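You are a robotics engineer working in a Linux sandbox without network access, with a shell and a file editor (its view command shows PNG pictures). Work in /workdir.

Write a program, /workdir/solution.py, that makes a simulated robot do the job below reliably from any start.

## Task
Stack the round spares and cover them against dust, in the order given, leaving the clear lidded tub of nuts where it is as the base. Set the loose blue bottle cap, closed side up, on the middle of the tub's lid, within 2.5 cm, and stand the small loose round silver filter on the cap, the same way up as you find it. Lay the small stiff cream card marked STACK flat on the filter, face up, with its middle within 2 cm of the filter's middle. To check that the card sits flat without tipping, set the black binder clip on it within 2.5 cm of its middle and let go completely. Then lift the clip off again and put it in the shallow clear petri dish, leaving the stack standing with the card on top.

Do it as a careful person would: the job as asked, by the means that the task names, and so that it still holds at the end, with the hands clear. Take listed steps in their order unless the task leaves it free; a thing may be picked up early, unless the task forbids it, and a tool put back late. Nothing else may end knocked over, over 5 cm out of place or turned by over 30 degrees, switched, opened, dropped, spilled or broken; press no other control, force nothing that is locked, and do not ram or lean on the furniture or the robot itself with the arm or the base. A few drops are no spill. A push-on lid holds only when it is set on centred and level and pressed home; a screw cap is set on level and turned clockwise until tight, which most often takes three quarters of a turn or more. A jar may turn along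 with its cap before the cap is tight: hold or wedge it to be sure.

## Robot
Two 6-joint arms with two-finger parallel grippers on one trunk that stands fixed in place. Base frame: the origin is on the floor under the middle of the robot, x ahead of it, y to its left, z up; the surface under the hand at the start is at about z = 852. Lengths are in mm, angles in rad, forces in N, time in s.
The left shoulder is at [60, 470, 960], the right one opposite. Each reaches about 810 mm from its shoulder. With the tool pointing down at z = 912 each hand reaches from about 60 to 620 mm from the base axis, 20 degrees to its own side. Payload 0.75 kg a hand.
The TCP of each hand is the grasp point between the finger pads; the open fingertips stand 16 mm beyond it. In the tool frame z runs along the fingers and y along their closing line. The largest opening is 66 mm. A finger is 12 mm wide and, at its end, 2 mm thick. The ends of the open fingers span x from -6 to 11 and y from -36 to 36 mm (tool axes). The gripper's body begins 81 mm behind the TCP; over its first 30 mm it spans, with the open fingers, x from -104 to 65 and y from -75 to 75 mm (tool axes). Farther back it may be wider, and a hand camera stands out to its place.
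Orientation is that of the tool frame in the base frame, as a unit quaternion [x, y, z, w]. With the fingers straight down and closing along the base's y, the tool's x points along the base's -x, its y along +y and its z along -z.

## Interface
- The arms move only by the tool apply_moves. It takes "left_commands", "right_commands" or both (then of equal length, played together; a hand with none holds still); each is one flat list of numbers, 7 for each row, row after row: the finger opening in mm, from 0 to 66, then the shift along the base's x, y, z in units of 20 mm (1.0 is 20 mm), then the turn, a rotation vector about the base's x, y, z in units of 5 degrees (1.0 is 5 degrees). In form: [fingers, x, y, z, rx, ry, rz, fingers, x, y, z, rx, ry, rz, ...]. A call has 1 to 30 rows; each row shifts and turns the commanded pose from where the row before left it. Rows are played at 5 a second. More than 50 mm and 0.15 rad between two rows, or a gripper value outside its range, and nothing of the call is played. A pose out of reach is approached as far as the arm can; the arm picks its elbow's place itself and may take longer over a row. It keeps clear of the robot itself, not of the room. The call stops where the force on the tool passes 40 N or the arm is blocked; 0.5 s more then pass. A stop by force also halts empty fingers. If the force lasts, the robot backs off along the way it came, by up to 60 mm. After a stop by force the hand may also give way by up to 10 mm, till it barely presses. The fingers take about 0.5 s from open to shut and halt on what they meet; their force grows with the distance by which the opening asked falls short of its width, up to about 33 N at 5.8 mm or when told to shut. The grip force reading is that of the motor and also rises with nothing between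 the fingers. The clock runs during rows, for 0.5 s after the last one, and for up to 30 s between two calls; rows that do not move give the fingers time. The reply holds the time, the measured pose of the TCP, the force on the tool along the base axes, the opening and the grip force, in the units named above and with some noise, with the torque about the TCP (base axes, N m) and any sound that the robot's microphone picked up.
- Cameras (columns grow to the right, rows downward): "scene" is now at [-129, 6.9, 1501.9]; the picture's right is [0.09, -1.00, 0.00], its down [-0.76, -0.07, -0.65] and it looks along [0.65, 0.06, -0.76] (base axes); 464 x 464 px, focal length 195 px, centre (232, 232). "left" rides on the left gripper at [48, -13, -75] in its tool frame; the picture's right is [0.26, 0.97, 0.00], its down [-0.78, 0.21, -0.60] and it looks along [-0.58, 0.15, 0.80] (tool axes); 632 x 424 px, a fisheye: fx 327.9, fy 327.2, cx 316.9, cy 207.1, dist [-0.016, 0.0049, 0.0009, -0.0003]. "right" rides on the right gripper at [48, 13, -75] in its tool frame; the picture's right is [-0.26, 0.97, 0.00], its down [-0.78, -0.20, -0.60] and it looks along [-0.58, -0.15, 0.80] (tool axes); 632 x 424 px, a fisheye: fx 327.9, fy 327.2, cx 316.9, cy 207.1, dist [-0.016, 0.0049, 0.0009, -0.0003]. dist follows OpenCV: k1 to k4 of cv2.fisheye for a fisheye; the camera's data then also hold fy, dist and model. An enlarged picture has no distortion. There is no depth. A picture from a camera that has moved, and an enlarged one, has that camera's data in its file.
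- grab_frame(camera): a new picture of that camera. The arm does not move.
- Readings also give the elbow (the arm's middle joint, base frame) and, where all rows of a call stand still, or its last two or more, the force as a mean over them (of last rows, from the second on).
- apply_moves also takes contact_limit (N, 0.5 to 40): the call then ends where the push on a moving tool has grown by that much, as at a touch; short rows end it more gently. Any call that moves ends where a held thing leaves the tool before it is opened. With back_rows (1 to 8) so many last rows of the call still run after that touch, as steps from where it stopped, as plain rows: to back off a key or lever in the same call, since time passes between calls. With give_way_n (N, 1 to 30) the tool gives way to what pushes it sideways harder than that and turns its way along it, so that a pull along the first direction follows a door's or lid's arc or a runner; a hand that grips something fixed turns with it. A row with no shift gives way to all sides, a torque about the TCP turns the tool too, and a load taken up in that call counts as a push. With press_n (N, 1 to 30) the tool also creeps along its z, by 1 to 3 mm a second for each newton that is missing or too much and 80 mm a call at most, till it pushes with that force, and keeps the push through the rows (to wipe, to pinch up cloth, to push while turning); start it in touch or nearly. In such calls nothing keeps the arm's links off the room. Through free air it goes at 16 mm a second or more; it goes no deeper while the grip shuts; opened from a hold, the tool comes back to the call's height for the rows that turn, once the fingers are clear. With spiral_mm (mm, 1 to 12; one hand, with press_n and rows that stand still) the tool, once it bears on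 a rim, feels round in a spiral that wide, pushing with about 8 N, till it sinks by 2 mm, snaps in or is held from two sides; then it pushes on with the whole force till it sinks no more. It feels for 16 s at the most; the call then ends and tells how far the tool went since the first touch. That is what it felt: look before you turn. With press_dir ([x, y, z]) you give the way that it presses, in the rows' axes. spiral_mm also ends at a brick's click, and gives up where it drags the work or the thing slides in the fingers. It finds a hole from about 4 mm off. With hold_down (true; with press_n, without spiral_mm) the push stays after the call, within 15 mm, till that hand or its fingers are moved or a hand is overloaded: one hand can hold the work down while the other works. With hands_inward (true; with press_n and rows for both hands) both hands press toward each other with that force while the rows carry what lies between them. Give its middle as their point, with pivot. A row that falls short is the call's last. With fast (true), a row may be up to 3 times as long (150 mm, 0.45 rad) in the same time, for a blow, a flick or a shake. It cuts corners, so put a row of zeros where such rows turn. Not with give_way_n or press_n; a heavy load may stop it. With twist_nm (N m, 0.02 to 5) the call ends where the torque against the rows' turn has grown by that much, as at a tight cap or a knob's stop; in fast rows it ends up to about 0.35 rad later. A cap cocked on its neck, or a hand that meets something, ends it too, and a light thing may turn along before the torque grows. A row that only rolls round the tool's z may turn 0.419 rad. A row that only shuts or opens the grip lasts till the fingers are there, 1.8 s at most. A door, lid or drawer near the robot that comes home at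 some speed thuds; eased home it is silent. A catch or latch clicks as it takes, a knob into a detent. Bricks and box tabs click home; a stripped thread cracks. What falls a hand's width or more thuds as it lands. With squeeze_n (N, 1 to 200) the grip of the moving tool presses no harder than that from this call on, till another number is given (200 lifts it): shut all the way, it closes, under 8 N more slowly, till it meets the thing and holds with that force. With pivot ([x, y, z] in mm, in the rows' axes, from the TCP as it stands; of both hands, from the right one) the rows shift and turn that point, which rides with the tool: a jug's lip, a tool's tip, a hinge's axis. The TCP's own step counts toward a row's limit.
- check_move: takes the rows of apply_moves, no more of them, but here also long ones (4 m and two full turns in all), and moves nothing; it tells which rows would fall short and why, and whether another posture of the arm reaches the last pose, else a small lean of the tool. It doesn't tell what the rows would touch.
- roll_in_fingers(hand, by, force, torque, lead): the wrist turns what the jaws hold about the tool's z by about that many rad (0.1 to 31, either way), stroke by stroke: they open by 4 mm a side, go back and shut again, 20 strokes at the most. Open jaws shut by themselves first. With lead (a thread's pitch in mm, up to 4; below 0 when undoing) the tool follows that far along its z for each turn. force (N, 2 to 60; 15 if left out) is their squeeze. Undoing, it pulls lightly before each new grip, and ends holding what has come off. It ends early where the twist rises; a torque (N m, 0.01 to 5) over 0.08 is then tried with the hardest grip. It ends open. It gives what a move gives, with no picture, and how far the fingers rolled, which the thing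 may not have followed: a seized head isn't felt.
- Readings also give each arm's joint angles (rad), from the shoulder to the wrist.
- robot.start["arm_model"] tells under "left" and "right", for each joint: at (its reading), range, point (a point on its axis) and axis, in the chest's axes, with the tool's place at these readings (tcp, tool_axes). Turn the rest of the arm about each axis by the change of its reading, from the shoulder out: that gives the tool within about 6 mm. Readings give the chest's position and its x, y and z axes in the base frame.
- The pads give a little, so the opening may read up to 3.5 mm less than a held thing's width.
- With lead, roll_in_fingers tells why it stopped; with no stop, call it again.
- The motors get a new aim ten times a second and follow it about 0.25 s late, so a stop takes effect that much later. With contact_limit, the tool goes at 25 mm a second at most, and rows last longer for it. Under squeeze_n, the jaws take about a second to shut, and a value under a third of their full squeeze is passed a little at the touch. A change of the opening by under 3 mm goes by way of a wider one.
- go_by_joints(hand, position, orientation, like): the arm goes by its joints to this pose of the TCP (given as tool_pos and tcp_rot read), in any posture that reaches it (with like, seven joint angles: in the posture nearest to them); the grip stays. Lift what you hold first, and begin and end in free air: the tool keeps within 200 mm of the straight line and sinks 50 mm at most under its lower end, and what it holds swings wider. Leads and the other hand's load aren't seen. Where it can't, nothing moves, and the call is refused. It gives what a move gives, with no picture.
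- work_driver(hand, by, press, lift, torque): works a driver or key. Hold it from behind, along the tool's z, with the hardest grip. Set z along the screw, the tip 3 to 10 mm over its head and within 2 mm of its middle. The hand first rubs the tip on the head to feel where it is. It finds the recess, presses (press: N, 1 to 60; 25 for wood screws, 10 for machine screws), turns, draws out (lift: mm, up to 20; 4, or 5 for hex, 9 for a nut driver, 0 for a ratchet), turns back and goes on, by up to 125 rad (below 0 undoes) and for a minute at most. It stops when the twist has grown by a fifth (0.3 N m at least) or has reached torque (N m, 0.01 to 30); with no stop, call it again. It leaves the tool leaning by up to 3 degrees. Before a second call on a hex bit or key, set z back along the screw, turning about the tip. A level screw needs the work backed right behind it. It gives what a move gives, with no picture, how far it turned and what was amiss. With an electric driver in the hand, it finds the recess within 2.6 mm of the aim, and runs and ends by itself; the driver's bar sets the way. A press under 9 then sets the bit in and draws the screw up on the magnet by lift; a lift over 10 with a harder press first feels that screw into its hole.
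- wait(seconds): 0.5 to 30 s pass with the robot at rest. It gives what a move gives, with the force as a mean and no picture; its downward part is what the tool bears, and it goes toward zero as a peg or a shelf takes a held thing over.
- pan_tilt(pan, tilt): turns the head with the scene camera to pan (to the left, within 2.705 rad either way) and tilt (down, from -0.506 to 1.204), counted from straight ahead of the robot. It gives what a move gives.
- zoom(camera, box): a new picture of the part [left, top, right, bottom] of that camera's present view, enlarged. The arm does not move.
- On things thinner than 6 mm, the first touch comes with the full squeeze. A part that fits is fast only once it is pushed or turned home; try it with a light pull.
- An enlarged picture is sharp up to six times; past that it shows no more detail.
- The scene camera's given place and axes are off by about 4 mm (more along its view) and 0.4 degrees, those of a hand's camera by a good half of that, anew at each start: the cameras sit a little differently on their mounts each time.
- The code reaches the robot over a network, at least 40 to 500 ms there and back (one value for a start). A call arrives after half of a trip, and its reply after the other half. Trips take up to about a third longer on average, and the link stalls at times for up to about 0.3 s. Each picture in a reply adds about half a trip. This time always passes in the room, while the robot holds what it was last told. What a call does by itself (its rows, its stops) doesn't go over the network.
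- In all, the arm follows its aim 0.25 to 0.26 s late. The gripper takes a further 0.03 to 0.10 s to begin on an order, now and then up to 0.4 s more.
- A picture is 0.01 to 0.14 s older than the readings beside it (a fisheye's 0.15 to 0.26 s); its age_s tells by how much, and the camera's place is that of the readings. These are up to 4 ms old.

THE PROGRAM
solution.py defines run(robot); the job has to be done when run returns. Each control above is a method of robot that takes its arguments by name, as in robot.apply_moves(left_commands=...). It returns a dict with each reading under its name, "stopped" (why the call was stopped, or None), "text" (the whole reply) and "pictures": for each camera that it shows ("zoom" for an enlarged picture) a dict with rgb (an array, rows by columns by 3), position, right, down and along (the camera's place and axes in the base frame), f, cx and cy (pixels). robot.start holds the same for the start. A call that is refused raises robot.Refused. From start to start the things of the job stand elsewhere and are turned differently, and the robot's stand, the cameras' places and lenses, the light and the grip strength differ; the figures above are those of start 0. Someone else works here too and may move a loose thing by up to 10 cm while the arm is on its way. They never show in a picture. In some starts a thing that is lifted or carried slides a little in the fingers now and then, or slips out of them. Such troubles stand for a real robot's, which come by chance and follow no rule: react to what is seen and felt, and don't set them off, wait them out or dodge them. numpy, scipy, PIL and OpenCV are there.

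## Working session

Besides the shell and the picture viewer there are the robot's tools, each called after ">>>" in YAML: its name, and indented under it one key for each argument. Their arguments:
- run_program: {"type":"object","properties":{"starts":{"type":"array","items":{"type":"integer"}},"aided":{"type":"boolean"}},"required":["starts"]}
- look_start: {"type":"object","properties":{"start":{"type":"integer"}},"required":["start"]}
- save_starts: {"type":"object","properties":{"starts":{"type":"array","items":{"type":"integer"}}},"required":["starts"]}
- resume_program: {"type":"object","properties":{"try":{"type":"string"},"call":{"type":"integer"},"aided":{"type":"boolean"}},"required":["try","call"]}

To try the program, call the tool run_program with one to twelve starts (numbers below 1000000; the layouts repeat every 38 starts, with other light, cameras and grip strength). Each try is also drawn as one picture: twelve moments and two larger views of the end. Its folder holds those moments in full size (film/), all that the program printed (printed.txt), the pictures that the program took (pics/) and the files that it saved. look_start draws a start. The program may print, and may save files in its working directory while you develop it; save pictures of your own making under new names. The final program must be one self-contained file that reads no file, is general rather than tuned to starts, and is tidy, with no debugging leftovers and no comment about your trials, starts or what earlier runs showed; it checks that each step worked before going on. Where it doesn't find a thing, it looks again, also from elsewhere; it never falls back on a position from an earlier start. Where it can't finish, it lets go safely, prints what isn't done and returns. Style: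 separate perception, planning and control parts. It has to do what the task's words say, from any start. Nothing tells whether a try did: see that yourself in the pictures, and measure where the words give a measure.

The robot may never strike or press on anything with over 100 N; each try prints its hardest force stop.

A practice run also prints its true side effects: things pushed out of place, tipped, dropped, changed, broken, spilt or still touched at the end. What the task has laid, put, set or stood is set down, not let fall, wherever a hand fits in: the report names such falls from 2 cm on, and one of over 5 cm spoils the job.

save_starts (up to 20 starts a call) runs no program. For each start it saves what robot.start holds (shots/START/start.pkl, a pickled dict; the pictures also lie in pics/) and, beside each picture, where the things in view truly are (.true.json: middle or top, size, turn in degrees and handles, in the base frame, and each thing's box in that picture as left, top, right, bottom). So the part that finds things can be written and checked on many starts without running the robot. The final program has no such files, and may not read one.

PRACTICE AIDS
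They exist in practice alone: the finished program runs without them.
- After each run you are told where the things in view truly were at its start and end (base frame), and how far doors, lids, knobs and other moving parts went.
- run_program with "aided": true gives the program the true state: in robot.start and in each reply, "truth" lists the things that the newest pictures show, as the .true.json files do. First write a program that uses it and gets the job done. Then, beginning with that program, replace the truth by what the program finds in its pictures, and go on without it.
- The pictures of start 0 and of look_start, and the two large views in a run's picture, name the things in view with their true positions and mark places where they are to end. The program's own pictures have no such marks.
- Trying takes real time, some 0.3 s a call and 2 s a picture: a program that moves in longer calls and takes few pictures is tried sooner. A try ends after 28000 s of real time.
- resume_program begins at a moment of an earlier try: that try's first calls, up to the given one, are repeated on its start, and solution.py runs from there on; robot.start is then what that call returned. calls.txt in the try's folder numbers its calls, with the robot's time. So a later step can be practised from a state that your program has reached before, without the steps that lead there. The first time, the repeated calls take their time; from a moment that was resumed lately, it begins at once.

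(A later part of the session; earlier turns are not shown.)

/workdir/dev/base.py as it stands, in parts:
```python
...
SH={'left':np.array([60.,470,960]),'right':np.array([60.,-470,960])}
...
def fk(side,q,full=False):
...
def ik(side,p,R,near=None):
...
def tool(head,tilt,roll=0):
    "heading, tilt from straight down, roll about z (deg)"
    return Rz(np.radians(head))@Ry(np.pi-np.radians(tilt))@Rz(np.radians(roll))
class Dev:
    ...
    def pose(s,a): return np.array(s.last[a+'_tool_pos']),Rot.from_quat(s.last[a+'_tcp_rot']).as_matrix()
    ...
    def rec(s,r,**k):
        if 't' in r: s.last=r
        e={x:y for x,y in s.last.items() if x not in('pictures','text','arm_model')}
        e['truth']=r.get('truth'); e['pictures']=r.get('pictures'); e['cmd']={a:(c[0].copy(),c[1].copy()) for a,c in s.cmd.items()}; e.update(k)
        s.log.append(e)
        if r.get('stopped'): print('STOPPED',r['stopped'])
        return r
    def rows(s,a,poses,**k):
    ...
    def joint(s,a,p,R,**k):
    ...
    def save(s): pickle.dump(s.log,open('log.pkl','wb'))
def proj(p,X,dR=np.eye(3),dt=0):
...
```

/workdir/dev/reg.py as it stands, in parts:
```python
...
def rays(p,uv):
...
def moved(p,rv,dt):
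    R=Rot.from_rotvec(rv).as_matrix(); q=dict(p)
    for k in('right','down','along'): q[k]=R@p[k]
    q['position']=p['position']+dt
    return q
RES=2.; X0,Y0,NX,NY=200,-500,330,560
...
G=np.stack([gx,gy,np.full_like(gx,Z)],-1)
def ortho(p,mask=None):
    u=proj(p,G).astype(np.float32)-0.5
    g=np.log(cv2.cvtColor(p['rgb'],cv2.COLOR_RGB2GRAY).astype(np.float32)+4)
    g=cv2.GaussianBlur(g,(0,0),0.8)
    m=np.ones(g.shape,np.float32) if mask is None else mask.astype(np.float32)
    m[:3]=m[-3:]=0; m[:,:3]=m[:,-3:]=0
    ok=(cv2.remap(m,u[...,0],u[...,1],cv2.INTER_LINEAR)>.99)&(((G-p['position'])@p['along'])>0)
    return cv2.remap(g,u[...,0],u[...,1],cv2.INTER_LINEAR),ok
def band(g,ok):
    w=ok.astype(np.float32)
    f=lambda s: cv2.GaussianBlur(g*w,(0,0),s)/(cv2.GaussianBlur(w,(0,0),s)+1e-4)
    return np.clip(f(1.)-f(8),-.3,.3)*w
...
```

View /workdir/view/a.png

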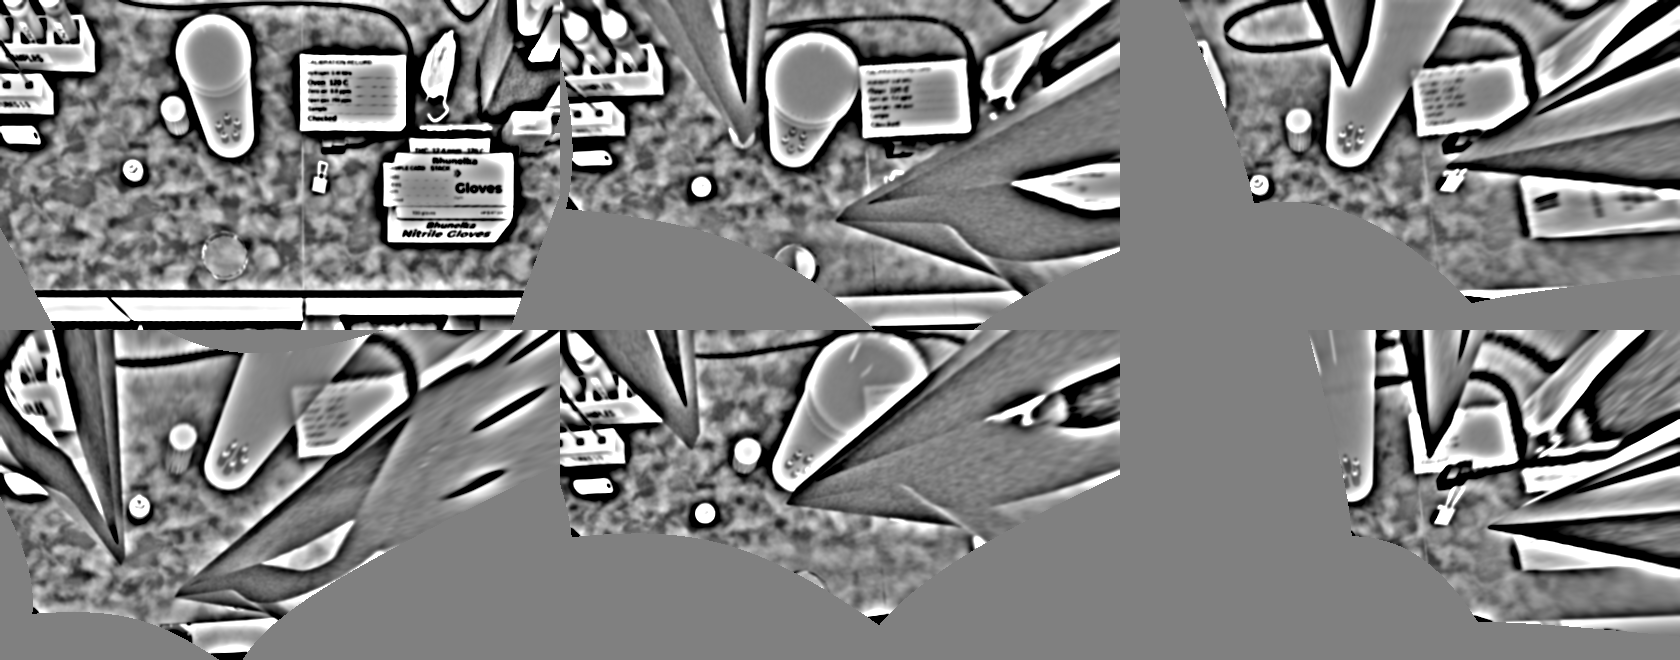

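```bash
cd /workdir; cat > dev/reg2.py <<'E'
from reg import *
def fingermask(side,shape):
    m=np.ones(shape,np.uint8)
    A=np.array([[222,112],[216,150],[110,405],[100,424],[0,424],[0,150],[150,120]]); B=np.array([[408,165],[425,162],[632,275],[632,424],[425,424]])
    for P in(A,B):
        if side=='right': P=np.c_[632-P[:,0],P[:,1]]
        cv2.fillPoly(m,[P.astype(np.int32)],0)
    return cv2.erode(m,np.ones((15,15),np.uint8))
def tex(p,mask=None):
    g,ok=ortho(p,mask)
    if ok.sum()<100: return g*0,ok
    ref=np.percentile(g[ok],30)
    bad=((g>ref+0.75)|(g<ref-0.8))&ok
    ok=ok&~(cv2.dilate(bad.astype(np.uint8),np.ones((5,5),np.uint8))>0)
    d=G-p['position']; ok&=(-d[...,2]/np.linalg.norm(d,axis=-1)>0.3)
    return band(g,ok),ok
def makemap(pics):
    A=np.zeros((NX,NY),np.float32); W=A.copy()
    for p in pics:
        b,ok=tex(p); w=np.minimum(cv2.distanceTransform(ok.astype(np.uint8),cv2.DIST_L2,3),20)
        A+=b*w; W+=w
    return A/(W+1e-6),W>0
def matches(p,mask,M,MOK,h,s,step):
    b,ok=tex(p,mask); out=[]
    for i in range(h+s,NX-h-s,step):
        for j in range(h+s,NY-h-s,step):
            if ok[i-h:i+h+1,j-h:j+h+1].mean()<.8: continue
            T=b[i-h:i+h+1,j-h:j+h+1]
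            if T.std()<.01: continue
            c=cv2.matchTemplate(M[i-h-s:i+h+s+1,j-h-s:j+h+s+1],T,cv2.TM_CCOEFF_NORMED)
            a,bb=np.unravel_index(c.argmax(),c.shape)
            if c[a,bb]<.6 or min(a,bb)==0 or max(a,bb)==2*s: continue
            da=.5*(c[a-1,bb]-c[a+1,bb])/(c[a-1,bb]-2*c[a,bb]+c[a+1,bb]); db=.5*(c[a,bb-1]-c[a,bb+1])/(c[a,bb-1]-2*c[a,bb]+c[a,bb+1])
            out.append([*G[i,j],*(G[i,j]+RES*np.array([a+da-s,bb+db-s,0])),c[a,bb]])
    return np.array(out).reshape(-1,7)
def locate(p,mask,M,MOK):
    x=np.zeros(6); n=0
    for h,s,step,sc in((10,25,6,6.),(10,6,6,2.),(9,3,5,1.),(9,3,5,.6)):
        q=moved(p,x[:3],x[3:]); m=matches(q,mask,M,MOK,h,s,step)
        if len(m)<8: return None
        uv=proj(q,m[:,:3])
        def res(x):
            q=moved(p,x[:3],x[3:]); d=rays(q,uv); X=q['position']+d*((Z-q['position'][2])/d[:,2:3])
            return (X-m[:,3:6])[:,:2].ravel()
        f=lambda x: np.r_[res(x),x[:3]/.08,x[3:]/15]
        if h==10 and s==25: x=least_squares(f,x,loss='cauchy',f_scale=15,x_scale=[.01]*3+[3]*3).x
        r=least_squares(f,x,loss='cauchy',f_scale=sc,x_scale=[.01]*3+[3]*3); x=r.x
    e=np.linalg.norm(res(x).reshape(-1,2),axis=1); inl=e<1.5
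    return x,inl.sum(),len(m),np.median(e),uv[inl],m[inl,3:6]
if __name__=='__main__':
  for run in sys.argv[1:]:
    log=pickle.load(open(run+'/log.pkl','rb'))
    M,MOK=makemap([e['pictures']['zoom'] for e in log if e.get('tag')=='map'])
    out=[]
    for e in [e for e in log if e.get('tag')=='cal']:
        side=e['cam']; p=e['pictures'][side]; r=locate(p,fingermask(side,(424,632)),M,MOK)
        if r is None: print('none'); continue
        x=r[0]; tcp=np.array(e[side+'_tool_pos']); R=Rot.from_quat(e[side+'_tcp_rot']).as_matrix()
        dt=p['position']+x[3:]+Rot.from_rotvec(x[:3]).apply(tcp-p['position'])-tcp
        print(np.delete(e[side+'_joint angles'],2).round(2),'rot(tool)',np.degrees(R.T@x[:3]).round(1),'dTCP',dt.round(1),r[1],r[2],round(r[3],2))
        e={k:v for k,v in e.items()}; e['pictures']={side:{k:v for k,v in p.items() if k!='rgb'}}
        out.append((e,r))
    pickle.dump(out,open(run+'/cal.pkl','wb'))
E
cd dev; time python3 reg2.py ../runs/004_start0 ../runs/004_start19
```

```text
[ 0.66  0.28  1.06  0.02  1.8  -0.03] rot(tool) [-2.8 -0.9  2. ] dTCP [7.1 7.7 0. ] 855 1126 0.76
[ 0.66  0.28  1.42  0.02  1.47 -0.04] rot(tool) [-2.6 -0.8  2.8] dTCP [ 8.1  8.7 -0.4] 635 761 0.52
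[ 0.66  0.07  1.75  0.03  1.01 -0.05] rot(tool) [-1.9 -0.5  3.8] dTCP [7.2 8.8 1.5] 676 859 0.66
[ 0.65 -0.09  2.06  0.1   0.51 -0.13] rot(tool) [-0.9 -0.8  4.4] dTCP [4.4 7.  2.3] 795 1043 0.74
[0.66 0.24 1.44 0.01 1.45 0.66] rot(tool) [-1.  -2.4  2.8] dTCP [ 6.7  8.8 -0.3] 764 1076 1.03
[ 0.66  0.26  1.42  0.02  1.48 -0.73] rot(tool) [-2.2  1.1  2.9] dTCP [ 9.2 10.5  1.8] 734 1001 0.78
[ 0.47 -0.1   2.07  0.02  1.19 -0.07] rot(tool) [-2.5 -0.8  3.2] dTCP [ 8.  11.8 -0.5] 630 813 0.61
[ 0.44 -0.4   2.44  0.1   0.6  -0.15] rot(tool) [-1.4 -0.8  4.2] dTCP [6.1 9.5 1. ] 538 730 0.68
[ 0.37 -0.02  2.06  0.17  0.6  -0.28] rot(tool) [-1.2 -0.6  4.5] dTCP [6.4 9.8 1.1] 475 593 0.64
[ 0.39  0.09  1.5   0.04  1.38 -0.14] rot(tool) [-2.4 -0.8  3.2] dTCP [ 7.6 12.5  2.1] 611 866 0.87
[ 0.42  0.16  1.38  0.07  1.09 -0.13] rot(tool) [-1.9 -1.1  3.9] dTCP [ 7.1 11.8  2.6] 369 521 0.9
[ 0.85  0.44  1.02  0.02  1.33 -0.02] rot(tool) [-2.  -0.7  3.1] dTCP [6.5 6.9 2.2] 374 571 0.94
[ 0.85  0.33  1.76  0.09  0.31 -0.1 ] rot(tool) [-0.2 -0.8  4.5] dTCP [2.5 4.  1.1] 340 440 0.8
[ 0.9   0.49  1.48 -0.02  0.3   0.04] rot(tool) [ 0.3 -0.8  4.5] dTCP [1.9 2.9 1.7] 173 256 0.91
[ 0.9   0.45  1.28 -0.02  0.59  0.04] rot(tool) [-0.5 -0.9  4.3] dTCP [3.8 5.  2.3] 214 414 1.44
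[ 0.76  0.2   1.63  0.65  0.64 -0.86] rot(tool) [-1.   0.7  4.1] dTCP [ 4.2  7.3 -0.2] 313 494 0.97
[ 1.02  0.19  1.64 -0.63  0.64  0.87] rot(tool) [ 0.2 -1.6  4.2] dTCP [1.9 1.1 2.9] 221 383 1.16
[ 1.04  0.16  1.77 -1.05  0.5   0.58] rot(tool) [ 0.3 -1.4  4.4] dTCP [0.4 0.8 5.8] 132 254 1.43
[ 0.74  0.16  1.78  1.09  0.48 -0.6 ] rot(tool) [-1.7  0.3  4.3] dTCP [ 1.6  3.4 -3.5] 257 357 0.55
[ 0.66  0.28  1.05  0.02  1.81 -0.04] rot(tool) [-2.9 -0.9  2. ] dTCP [ 6.9  7.4 -0.3] 863 1127 0.77
[ 0.66  0.28  1.42  0.02  1.47 -0.04] rot(tool) [-2.6 -0.8  2.8] dTCP [ 8.1  9.1 -0.4] 628 747 0.51
[ 0.66  0.28  1.05  0.01  1.81 -0.03] rot(tool) [-0.9 -5.8  1.7] dTCP [ -9.8 -14.2  -1.2] 973 1283 0.67
[ 0.66  0.27  1.42  0.01  1.47 -0.03] rot(tool) [-1.  -5.7  2.2] dTCP [-10.2 -15.7  -0.1] 689 890 0.63
[ 0.66  0.07  1.75  0.03  1.   -0.05] rot(tool) [-1.  -5.8  2.7] dTCP [-11.2 -16.    7.1] 806 1057 0.74
[ 0.65 -0.09  2.06  0.1   0.51 -0.13] rot(tool) [-0.8 -5.5  3. ] dTCP [-14.7 -14.7  14.2] 404 529 0.87
[0.67 0.25 1.44 0.   1.45 0.67] rot(tool) [ 2.8 -5.1  2.2] dTCP [ -9.5 -13.9  -0.2] 867 1161 0.74
[ 0.66  0.26  1.42  0.02  1.48 -0.73] rot(tool) [-4.4 -3.6  2.1] dTCP [-11.9 -17.1  -1.3] 590 951 0.96
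[ 0.47 -0.1   2.07  0.02  1.19 -0.07] rot(tool) [-1.2 -5.7  2.5] dTCP [ -8.2 -12.1  -0.6] 568 776 0.72
[ 0.44 -0.4   2.44  0.1   0.61 -0.16] rot(tool) [-1.2 -5.8  3. ] dTCP [-10.8 -11.5  10.4] 669 909 0.78
[ 0.37 -0.02  2.06  0.16  0.6  -0.27] rot(tool) [-1.9 -5.5  3. ] dTCP [-10.7  -9.    9.4] 487 692 0.79
[ 0.39  0.1   1.49  0.04  1.39 -0.13] rot(tool) [-1.7 -5.7  2.3] dTCP [-8.8 -9.6  1.9] 738 1013 0.82
[ 0.42  0.17  1.38  0.07  1.09 -0.12] rot(tool) [-1.7 -5.6  2.6] dTCP [-11.7  -9.6   8.9] 443 595 0.72
[ 0.85  0.46  1.01  0.03  1.33 -0.02] rot(tool) [-0.9 -5.9  2.3] dTCP [-13.9 -17.8   6.9] 528 744 0.79
[ 0.85  0.33  1.75  0.08  0.32 -0.09] rot(tool) [-0.2 -6.   3.1] dTCP [-19.9 -17.9  15.7] 320 465 0.87
[ 0.9   0.49  1.48 -0.03  0.31  0.04] rot(tool) [-12.8  31.6  -8.7] dTCP [  27.5 -116.1   41.6] 9 30 2.82
[ 0.9   0.45  1.28 -0.02  0.59  0.04] rot(tool) [14.4 -0.7  3.1] dTCP [86.1 71.2 -1.1] 13 40 2.21
[ 0.76  0.19  1.64  0.65  0.63 -0.85] rot(tool) [-0.7  1.5 -2.1] dTCP [14.9  5.1 23.9] 27 105 2.66
[ 1.02  0.18  1.65 -0.64  0.63  0.88] rot(tool) [-1.6 -0.1  2.3] dTCP [ 11.9 -46.4 -11.7] 33 123 2.91
[ 1.04  0.16  1.76 -1.04  0.5   0.57] rot(tool) [-2.5  1.7 -0.8] dTCP [-63.4 -17.1  22.1] 8 56 3.11
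[ 0.74  0.16  1.78  1.11  0.48 -0.61] rot(tool) [-3.5 -4.4  3.2] dTCP [-9.2 -1.1  5. ] 274 371 0.58
[ 0.67  0.28  1.05  0.02  1.81 -0.04] rot(tool) [-1.  -5.8  1.9] dTCP [-10.4 -14.7  -1. ] 950 1297 0.69
[ 0.67  0.27  1.42  0.02  1.47 -0.03] rot(tool) [-1.  -5.7  2.2] dTCP [-10.3 -15.6   0.1] 709 910 0.7
real	0m26.268s
user	0m29.741s
sys	0m0.459s
```

```bash
cd /workdir/dev; cat > fit.py <<'E'
from reg import *
def torque(side,q):
    p,R,P,A=fk(side,q,True)
    sh,el,wr=P[0],P[2],P[4]
    ms=[(2,0.8,sh+(el-sh)*.69),(3,.79,el+(wr-el)*.35),(4,.32,el+(wr-el)*.84),(5,.41,wr+R[:,2]*46),(6,.75,wr+R@np.array([-20,0,100.]))]
    t=np.zeros(6)
    for j in range(6):
        for k,m,c in ms:
            if k>j: t[j]+=np.cross((c-P[j])/1000,[0,0,-9.81*m])@A[j]
    return t
def fitrun(run,use,verbose=True,side='left'):
    log=pickle.load(open(run+'/log.pkl','rb'))
    sc=[e['pictures']['zoom'] for e in log if e.get('tag')=='map'][0]['position']
    C=[c for c in pickle.load(open(run+'/cal.pkl','rb')) if c[1][3]<1.5 and c[0]['cam']==side]
    V=[]
    for e,r in C:
        p=e['pictures'][side]; tcp=np.array(e[side+'_tool_pos']); q=np.delete(e[side+'_joint angles'],2)
        p0,R0=fk(side,q)
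        k=np.random.default_rng(0).permutation(len(r[4]))[:60]
        d=rays(p,r[4][k])@R0; o=(p['position']-p0)@R0
        qc=ik(side,*e['cmd'][side],q)
        V.append((q,torque(side,q),o,d,r[5][k],qc-q))
    names=['off']*6+['comp']*6+['camr']*3+['camt']*3+['scr']*3+['sct']*3+['back']*6+['fric']*6+['base']*6
    sig=np.r_[[.06]*6,[1e-9,.01,.01,.03,.03,.03],[.004]*3,[2]*3,[.007]*3,[4]*3,[1e-9,.01,.01,.01,.01,.01],[.3]*6,[.005]*3,[3]*3]
    sig=np.where([n in use for n in names],sig,1e-9)
    def res(z,split=False):
        x=z*sig; out=[]
        for q,t,o,d,X,dq in V:
            p,R=fk(side,q+x[:6]+x[6:12]*t+x[24:30]*np.tanh(t/.05)+x[30:36]*dq)
            Rb=Rot.from_rotvec(x[36:39]).as_matrix(); p=SH[side]+Rb@(p-SH[side])+x[39:42]; R=Rb@R
            dd=Rot.from_rotvec(x[12:15]).apply(d)@R.T; oo=p+R@(o+x[15:18])
            ds=Rot.from_rotvec(x[18:21]).apply(X-sc); so=sc+x[21:24]
            Xs=so+ds*((Z-so[2])/ds[:,2:3])
            v=Xs-oo; n=np.linalg.norm(v,axis=1,keepdims=True)
            out.append(np.cross(v/n,dd)*328)
        if split: return out
        return np.r_[np.concatenate(out).ravel()/3,z]
    r=least_squares(res,np.zeros(len(sig))); x=r.x*sig
    e=[np.sqrt((o**2).sum(1).mean()) for o in res(r.x,True)]
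    print(run,use[4:],'rms px',np.mean(e).round(2),np.round(e,1))
    if verbose:
        for n in dict.fromkeys(names):
            if n in use: print('   ',n,(x[[m==n for m in names]]*(1 if n in('camt','sct','fric','base') else 57.3)).round(2))
if __name__=='__main__':
  for run in sys.argv[1:]:
    b=['camr','camt','scr','sct','off']
    for use in(b,b+['comp'],b+['comp','back'],b+['comp','back','fric']):
        fitrun(run,use)
E
time python3 fit.py ../runs/004_start0 ../runs/004_start19
```

```text
../runs/004_start0 ['off'] rms px 0.68 [0.6 0.7 0.9 0.6 0.8 0.6 0.7 0.8 0.6 0.5 0.8 0.6 0.9 0.9 0.6 0.5 0.5 0.8
 0.6 0.4 0.7]
    off [ 0.84  0.11 -0.08 -2.24 -1.1  -1.78]
    camr [ 0.03  0.07 -0.  ]
    camt [1.53 0.57 1.53]
    scr [-0.44  0.47 -0.25]
    sct [ 2.83 -0.81  1.8 ]
../runs/004_start0 ['off', 'comp'] rms px 0.67 [0.5 0.7 0.9 0.6 0.8 0.6 0.7 0.8 0.6 0.5 0.8 0.6 0.9 0.9 0.6 0.6 0.5 0.8
 0.7 0.4 0.7]
    off [ 0.84 -0.   -0.09 -2.24 -1.12 -1.77]
    comp [-0.    0.01  0.02  0.13  0.05  0.59]
    camr [ 0.03  0.06 -0.  ]
    camt [1.41 0.55 1.82]
    scr [-0.43  0.47 -0.25]
    sct [ 2.84 -0.82  1.56]
../runs/004_start0 ['off', 'comp', 'back'] rms px 0.66 [0.5 0.7 0.9 0.6 0.7 0.6 0.7 0.8 0.6 0.5 0.8 0.6 0.9 0.9 0.6 0.5 0.5 0.8
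 0.7 0.4 0.7]
    off [ 0.83 -0.05  0.03 -2.22 -1.1  -1.77]
    comp [-0.    0.01  0.   -0.09  0.04  0.11]
    camr [0.03 0.01 0.  ]
    camt [1.21 0.46 1.73]
    scr [-0.41  0.45 -0.23]
    sct [ 2.51 -1.09  1.3 ]
    back [ 0.   -0.    0.    0.09  0.02  0.08]
../runs/004_start0 ['off', 'comp', 'back', 'fric'] rms px 0.64 [0.5 0.7 0.8 0.5 0.7 0.6 0.7 0.8 0.6 0.5 0.7 0.6 0.8 0.9 0.5 0.5 0.5 0.8
 0.6 0.4 0.7]
    off [ 0.84  0.09 -0.14 -2.26 -1.08 -1.83]
    comp [ 0.    0.    0.01 -0.18  0.02  0.14]
    camr [ 0.03  0.04 -0.  ]
    camt [1.24 0.65 1.69]
    scr [-0.39  0.47 -0.27]
    sct [ 2.82 -1.44  1.57]
    back [ 0.    0.   -0.    0.1   0.02  0.14]
    fric [ 0.03 -0.01 -0.02 -0.06 -0.04 -0.01]
../runs/004_start19 ['off'] rms px 1.08 [0.6 0.9 0.8 1.1 1.2 1.1 1.  1.1 1.2 0.7 1.5 0.8 1.8 1.7 1.  0.8]
    off [ 1.65  0.3  -0.41 -1.56 -5.88 -1.72]
    camr [0.34 0.1  0.02]
    camt [-3.94  0.08  1.39]
    scr [ 0.33 -0.25 -1.44]
    sct [18.98  2.86 -2.61]
../runs/004_start19 ['off', 'comp'] rms px 0.98 [0.7 0.8 0.8 0.8 1.  1.  1.  1.1 1.2 0.9 1.3 0.8 1.4 1.1 1.1 0.8]
    off [ 1.65  0.48 -0.38 -1.51 -5.74 -1.59]
    comp [-0.   -0.02 -0.03  1.75  0.23 -1.25]
    camr [ 0.29 -0.1   0.01]
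    camt [-4.34  0.56  1.89]
    scr [ 0.23 -0.3  -1.37]
    sct [18.21  2.82 -1.09]
../runs/004_start19 ['off', 'comp', 'back'] rms px 0.97 [0.7 0.8 0.8 0.8 1.  0.9 1.  1.  1.1 0.8 1.4 0.9 1.4 1.2 1.  0.8]
    off [ 1.64  0.67 -0.58 -1.55 -5.61 -1.6 ]
    comp [ 0.   -0.03 -0.01  1.8   0.14 -0.26]
    camr [ 0.3  -0.04  0.01]
    camt [-3.81  0.78  1.61]
    scr [ 0.21 -0.28 -1.39]
    sct [18.58  3.26 -0.6 ]
    back [-0.    0.02 -0.02 -0.09 -0.17 -0.3 ]
../runs/004_start19 ['off', 'comp', 'back', 'fric'] rms px 0.86 [0.6 0.8 0.7 0.7 0.8 0.9 1.  0.7 0.9 0.9 1.  0.9 1.4 0.8 0.9 0.8]
    off [ 1.62  0.91 -0.81 -1.67 -5.56 -1.73]
    comp [-0.   -0.05  0.05  0.57 -0.01 -0.28]
    camr [ 0.36 -0.11  0.02]
    camt [-3.36  0.04  0.61]
    scr [ 0.27 -0.28 -1.42]
    sct [18.9   3.25 -2.72]
    back [-0.    0.03 -0.02  0.1  -0.16 -0.32]
    fric [-0.05  0.04  0.03 -0.19  0.16 -0.03]
real	0m4.236s
user	0m7.716s
sys	0m0.090s
```

```bash
cd /workdir/dev; cat > fr.py <<'E'
from fit import *
np.set_printoptions(suppress=True,linewidth=200)
log=pickle.load(open(sys.argv[1]+'/log.pkl','rb')); prev=None
for e in log:
    if e.get('tag')=='cal':
        q=np.delete(e['left_joint angles'],2); qc=ik('left',*e['cmd']['left'],q)
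        if prev is not None: print('move',np.round((qc-prev)*1000).astype(int),'lag',np.round((qc-q)*1000).astype(int),'tau',torque('left',q)[1:5].round(1))
        prev=qc
E
python3 fr.py ../runs/004_start0
```

```text
move [   0  -23  369    0 -346    0] lag [ 11 -11  -2 -16  -8   8] tau [ 9.   5.1 -0.   0.1]
move [  -5 -217  336   13 -467  -10] lag [  6 -24   4 -18 -19  15] tau [ 7.5  5.3 -0.   0.4]
move [  -6 -155  304   39 -497  -38] lag [ 11 -14  -1 -53 -15  56] tau [ 6.2  5.3 -0.   0.7]
move [  11  372 -640  -52  965  746] lag [  6  21 -21  -9  11   6] tau [8.7 5.1 0.1 0.1]
move [    0     0     0     0     0 -1396] lag [  6   5   0 -17 -19   3] tau [ 8.8  5.1 -0.1  0.1]
move [-193 -373  652    0 -279  680] lag [  9  -9  -1 -17 -11  21] tau [ 5.6  4.7 -0.   0.1]
move [ -22 -296  374   62 -600  -65] lag [ 11  -3   5 -36 -26  44] tau [ 3.3  5.  -0.1  0.6]
move [ -80  403 -400   72    4 -129] lag [  9  18 -13 -34 -18  39] tau [ 6.5  5.1 -0.1  0.6]
move [  24  107 -564 -112  798  114] lag [ 14  13 -15 -22   0  20] tau [ 7.7  5.3 -0.1  0.3]
move [  26   67 -111   33 -304   15] lag [ 10  11 -13 -18 -10  20] tau [ 8.6  5.6 -0.1  0.6]
move [ 433  288 -382  -50  265   97] lag [  8  17 -32 -19  16   9] tau [10.5  5.4 -0.   0.5]
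move [   -2  -163   759    29 -1033   -29] lag [  7 -27  -7 -60  -5  64] tau [ 9.3  5.1 -0.   0.7]
move [  48  202 -283 -121   -6  147] lag [  6  11 -19 -64  -1  62] tau [10.8  5.4  0.   0.8]
move [   0  -89 -200   41  288  -45] lag [  6 -39 -12 -30  -2  24] tau [10.8  5.7  0.   0.8]
move [-142 -253  374  671   26 -898] lag [  4 -35   6 -24 -20  18] tau [ 8.8  5.5 -0.4  0.5]
move [  263     8   -11 -1284    30  1732] lag [  7 -19 -13 -27  12  27] tau [8.7 5.5 0.4 0.5]
move [  25  -29  138 -433 -133 -274] lag [  9 -25   2 -45  10  46] tau [8.5 5.5 0.3 0.3]
move [ -311    -9    12  2170   -43 -1204] lag [ -2 -29  -4 -12  -8  17] tau [ 8.4  5.5 -0.3  0.3]
move [  -71   158  -730 -1075  1332   555] lag [  6   4  -1 -19  -6   8] tau [ 8.9  5.  -0.   0.1]
move [   0  -23  369    0 -346    0] lag [  8 -18   4 -17 -13   8] tau [ 9.   5.1 -0.   0.1]
```

```bash
cd /workdir; cat > solution.py <<'E'
import sys; sys.path.insert(0,'/workdir/dev')
from base import *
def run(robot):
    D=Dev(robot)
    rng=np.random.default_rng(0)
    def sync(a,p,R):
        r=robot.go_by_joints(hand=a,position=[float(x) for x in p],orientation=[float(x) for x in Rot.from_matrix(R).as_quat()]); D.cmd[a]=(np.array(p,float),R); D.rec(r); return r
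    r=sync('left',[330,250,1200],tool(-40,20)); print(r['text'])
    sync('right',[250,-420,1250],tool(10,20))
    for p,h,t,r in [([300,300,1100],-35,0,0),([450,200,1130],-35,30,0),([620,120,1120],-32,50,0),([430,-120,1080],-80,76,90)]:
        q0=ik('left',np.array(p,float),tool(h,t,r),D.q('left')); print(q0)
        for i in range(14):
            q=q0+rng.choice([-1,1],6)*rng.uniform(.03,.07,6) if i<8 else q+np.array([1,1,-1,1,1,-1])*(.004 if i<11 else -.012)
            qs=ik('left',*D.cmd['left'],D.q('left'))
            if i==0: D.joint('left',*fk('left',q))
            else: D.rows('left',[fk('left',qs+(q-qs)*t) for t in (.17,.33,.5,.66,.83,1,1)])
            a=D.q('left'); pa=D.pose('left')[0]
            if i in(3,7): D.rec(robot.wait(seconds=5)); print('creep',(D.pose('left')[0]-pa).round(1))
            D.log[-1]['tag']='lag'
    D.save()
E
cat > dev/fr.py <<'E'
from fit import *
np.set_printoptions(suppress=True,linewidth=200)
def refine(side,e):
    q=np.delete(e[side+'_joint angles'],2); p=np.array(e[side+'_tool_pos']); R=Rot.from_quat(e[side+'_tcp_rot'])
    f=lambda x: np.r_[(fk(side,x)[0]-p)/.1,(Rot.from_matrix(fk(side,x)[1])*R.inv()).as_rotvec()/.0007,(x-q)/.0006]
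    return least_squares(f,q).x
if __name__=='__main__':
  log=pickle.load(open(sys.argv[1]+'/log.pkl','rb')); prev=None
  for e in log:
    if e.get('tag')=='lag':
        q=refine('left',e); qc=ik('left',*e['cmd']['left'],q)
        p,R,P,A=fk('left',q,True); T=np.array([np.cross((p-P[j])/1000,e['left_force'])@A[j]+np.dot(e['left_ft_torque'],A[j]) for j in range(6)])
        if prev is not None: print('mv',*['%5d'%v for v in (qc-prev)*1000],'| lag',*['%4d'%v for v in np.round((qc-q)*1000)],'| tau',torque('left',q)[1:5].round(1),'| T',T.round(1))
        prev=qc
E
```

```text
(no output)
```

>>> run_program:
  starts: [0,12]

```text
start 0: the program ran to its end; ended at 174 s after 66 calls; force stops 0; side effects: none; picture: runs/005_start0/film.png
truly, at the start (base frame, mm): cap middle [600.0, 250.0, 865.0], turned -90.0 degrees; tub lid middle [581.0, 148.0, 973.0], turned 81.0 degrees; spare filter middle [495.0, 333.0, 863.0], turned -175.0 degrees; sample card middle [420.0, -205.0, 918.0], turned -90.0 degrees; binder clip middle [483.0, -32.0, 858.0], turned 76.0 degrees; weighing dish top [333.0, 158.0, 856.0], turned -134.0 degrees; petri dish middle [333.0, 158.0, 859.0], turned -134.0 degrees; box of nitrile gloves middle [420.0, -270.0, 885.0], turned -90.0 degrees; clip jaw middle [483.0, -31.0, 864.0], turned to -0.0 degrees (shut 0.0, open 35.0); tub of tube nuts middle [581.0, 148.0, 911.0], turned 81.0 degrees; mains connector middle [554.0, -61.0, 860.0], turned 0.0 degrees; result slip middle [547.0, -290.0, 852.0], its own corners [[522.0, -210.0, 852.0], [522.0, -370.0, 852.0], [572.0, -370.0, 853.0], [572.0, -210.0, 852.0]], 100% lying open; tool drawer middle [443.0, 220.0, 719.0], slid to 0.0 (shut 0.0, open 360.0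); pen middle [587.0, -300.0, 857.0], turned -90.0 degrees
truly, at the end (base frame, mm): cap middle [600.0, 250.0, 865.0], turned -90.0 degrees; tub lid middle [581.0, 148.0, 973.0], turned 81.0 degrees; spare filter middle [495.0, 333.0, 863.0], turned -175.0 degrees; sample card middle [420.0, -205.0, 918.0], turned -90.0 degrees; binder clip middle [483.0, -32.0, 858.0], turned 76.0 degrees; weighing dish top [333.0, 158.0, 856.0], turned -134.0 degrees; mains connector middle [554.0, -61.0, 860.0], turned 0.0 degrees; clip jaw middle [483.0, -31.0, 864.0], turned to -0.0 degrees (shut 0.0, open 35.0); calibration record middle [662.0, -97.0, 852.0], its own corners [[588.0, 8.0, 852.0], [588.0, -202.0, 852.0], [736.0, -202.0, 852.0], [736.0, 8.0, 853.0]], 100% lying open; tub of tube nuts middle [581.0, 148.0, 911.0], turned 81.0 degrees; tube nut middle [564.0, 156.0, 862.0], turned 104.0 degrees; crumpled face mask middle [701.0, -265.0, 873.0]; left toolbox latch middle [582.0, -389.0, 991.0], turned to -0.0 degrees (shut 0.0, open 100.0); pen middle [587.0, -300.0, 857.0], turned -90.0 degrees; box of nitrile gloves middle [420.0, -270.0, 885.0], turned -90.0 degrees; result slip middle [547.0, -290.0, 852.0], its own corners [[522.0, -210.0, 852.0], [522.0, -370.0, 852.0], [572.0, -370.0, 853.0], [572.0, -210.0, 852.0]], 100% lying open
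truly, parts that move: clip jaw turns from 0 (shut) to 35 (open) degrees: -0 at the start, -0 to -0 on the way, -0 at the end; tool drawer slides from 0 (shut) to 360 (open) mm: 0 at the start, 0 to 0 on the way, 0 at the end; right lid latch turns from 0 (shut) to 90 (open) degrees: 90 at the start, 90 to 90 on the way, 90 at the end; left toolbox latch turns from 0 (shut) to 100 (open) degrees: -0 at the start, -0 to -0 on the way, -0 at the end
t: 1.5
left_tool_pos: [334.3, 245.2, 1189.1]
left_tcp_rot: [0.337, 0.929, -0.054, 0.145]
left_force: [9.9, -10.8, 10.7]
left_ft_torque: [0.3, 0.27, 0.06]
left_grip_width: 66.0
left_grasp_force: 0.1
left_joint angles: [0.684, -0.141, 0.0, 1.323, 0.005, 1.651, -0.012]
left_elbow: [73.1, 460.0, 1265.1]
right_tool_pos: [277.0, -85.7, 1098.0]
right_tcp_rot: [0.0, 1.0, -0.005, -0.003]
right_force: [-3.3, -6.1, -5.7]
right_ft_torque: [0.24, -0.24, -0.03]
right_grip_width: 66.0
right_grasp_force: 0.1
right_joint angles: [1.058, 0.328, 0.0, 0.997, 0.0, 1.829, 1.056]
right_elbow: [134.9, -337.0, 1225.1]
chest position: [-0.2, 0.0, 960.1]
chest axes: [[1.0, 0.0, 0.0], [0.0, 1.0, 0.0], [0.0, 0.0, 1.0]]
head pan, tilt: [0.087, 0.862]
[ 6.16296937e-01 -2.08830608e-01  1.66547209e+00 -6.69545834e-19
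  1.68495118e+00  5.43169920e-03]
creep [-1.  0. -1.]
creep [-0.3  0.5 -1.2]
[ 0.60412336  0.06235115  1.34944728  0.00360808  1.20620746 -0.00712518]
creep [0.9 0.  0.9]
creep [-0.3  0.8  0.9]
[ 5.58627698e-01  5.87837516e-01  7.40801787e-01 -1.16023734e-04
  9.40288731e-01  1.47039129e-04]
creep [-0.6 -0.7 -1.7]
creep [-0.1  0.9  1.5]
[ 0.87032375  0.62753573  1.07528983 -1.83033861 -0.52821631  0.1587439 ]
creep [-1.   0.3  1.2]
creep [-0.7 -0.1  3. ]

start 12: the program ran to its end; ended at 163 s after 66 calls; force stops 0; side effects: none; picture: runs/005_start12/film.png
truly, at the start (base frame, mm): cap middle [550.0, 200.0, 865.0], turned -90.0 degrees; tub lid middle [547.0, 85.0, 973.0], turned 174.0 degrees; spare filter middle [312.0, 156.0, 863.0], turned 47.0 degrees; sample card middle [370.0, -255.0, 918.0], turned -90.0 degrees; binder clip middle [460.0, -121.0, 858.0], turned 163.0 degrees; weighing dish top [352.0, -9.0, 856.0], turned 51.0 degrees; petri dish middle [352.0, -9.0, 859.0], turned 51.0 degrees; box of nitrile gloves middle [370.0, -320.0, 885.0], turned -90.0 degrees; tub of tube nuts middle [547.0, 85.0, 911.0], turned 174.0 degrees; clip jaw middle [459.0, -122.0, 864.0], turned to -0.0 degrees (shut 0.0, open 35.0); tube nut middle [528.0, 87.0, 862.0], turned 174.0 degrees; tube nut middle [539.0, 68.0, 862.0], turned -163.0 degrees; mains connector middle [504.0, -111.0, 860.0], turned 0.0 degrees; tube nut middle [564.0, 94.0, 862.0], turned -117.0 degrees; left toolbox latch middle [532.0, -439.0, 991.0], turned to -0.0 degrees (shut 0.0, open 100.0); result slip middle [497.0, -340.0, 852.0], its own corners [[472.0, -260.0, 852.0], [472.0, -420.0, 852.0], [522.0, -420.0, 853.0], [522.0, -260.0, 852.0]], 100%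 lying open
truly, at the end (base frame, mm): cap middle [550.0, 200.0, 865.0], turned -90.0 degrees; tub lid middle [547.0, 85.0, 973.0], turned 174.0 degrees; spare filter middle [312.0, 156.0, 863.0], turned 47.0 degrees; sample card middle [370.0, -255.0, 918.0], turned -90.0 degrees; weighing dish top [352.0, -9.0, 856.0], turned 51.0 degrees; tub of tube nuts middle [547.0, 85.0, 911.0], turned 174.0 degrees; mains connector middle [504.0, -111.0, 860.0], turned 0.0 degrees; clip jaw middle [459.0, -122.0, 864.0], turned to -0.0 degrees (shut 0.0, open 35.0); calibration record middle [612.0, -147.0, 852.0], its own corners [[538.0, -42.0, 852.0], [538.0, -252.0, 852.0], [686.0, -252.0, 852.0], [686.0, -42.0, 853.0]], 100% lying open; tube nut middle [539.0, 68.0, 862.0], turned -163.0 degrees; tube nut middle [528.0, 87.0, 862.0], turned 174.0 degrees; tube nut middle [564.0, 94.0, 862.0], turned -117.0 degrees; mains lead middle [801.0, -87.0, 862.0]; petri dish middle [352.0, -9.0, 859.0], turned 51.0 degrees; left toolbox latch middle [532.0, -439.0, 991.0], turned to -0.0 degrees (shut 0.0, open 100.0); crumpled face mask middle [651.0, -315.0, 873.0]
truly, parts that move: clip jaw turns from 0 (shut) to 35 (open) degrees: -0 at the start, -0 to -0 on the way, -0 at the end; left toolbox latch turns from 0 (shut) to 100 (open) degrees: -0 at the start, -0 to -0 on the way, -0 at the end; right lid latch turns from 0 (shut) to 90 (open) degrees: 90 at the start, 90 to 90 on the way, 90 at the end; tool drawer slides from 0 (shut) to 360 (open) mm: 0 at the start, 0 to 0 on the way, 0 at the end
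t: 1.6
left_tool_pos: [333.4, 245.2, 1190.0]
left_tcp_rot: [0.336, 0.928, -0.056, 0.148]
left_force: [9.5, -8.1, 11.1]
left_ft_torque: [0.09, 0.26, 0.0]
left_grip_width: 66.0
left_grasp_force: 0.1
left_joint angles: [0.684, -0.148, 0.0, 1.328, 0.007, 1.646, -0.01]
left_elbow: [71.1, 461.0, 1266.2]
right_tool_pos: [298.6, -189.9, 1145.4]
right_tcp_rot: [-0.001, 1.0, -0.003, -0.004]
right_force: [0.3, 0.8, 1.8]
right_ft_torque: [-0.21, 0.01, -0.1]
right_grip_width: 66.0
right_grasp_force: 0.0
right_joint angles: [0.864, 0.082, 0.0, 1.18, 0.003, 1.89, 0.86]
right_elbow: [114.9, -406.1, 1254.0]
chest position: [0.1, -0.2, 960.0]
chest axes: [[1.0, 0.0, 0.0], [0.0, 1.0, 0.0], [0.0, 0.0, 1.0]]
head pan, tilt: [-0.024, 0.78]
[ 6.16296937e-01 -2.08830608e-01  1.66547209e+00 -6.69545834e-19
  1.68495118e+00  5.43169920e-03]
creep [-1.   0.  -1.2]
creep [-0.3  0.2 -0.9]
[ 0.60412336  0.06235115  1.34944728  0.00360808  1.20620746 -0.00712518]
creep [0.9 0.1 1.1]
creep [-0.6  0.7  0.6]
[ 5.58627698e-01  5.87837516e-01  7.40801787e-01 -1.16023734e-04
  9.40288731e-01  1.47039129e-04]
creep [ 0.1 -1.  -3.6]
creep [-0.1  0.9  2.7]
[ 0.87032375  0.62753573  1.07528983 -1.83033861 -0.52821631  0.1587439 ]
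creep [-0.5  0.2  1.5]
creep [-1.1 -0.1  1.2]
```

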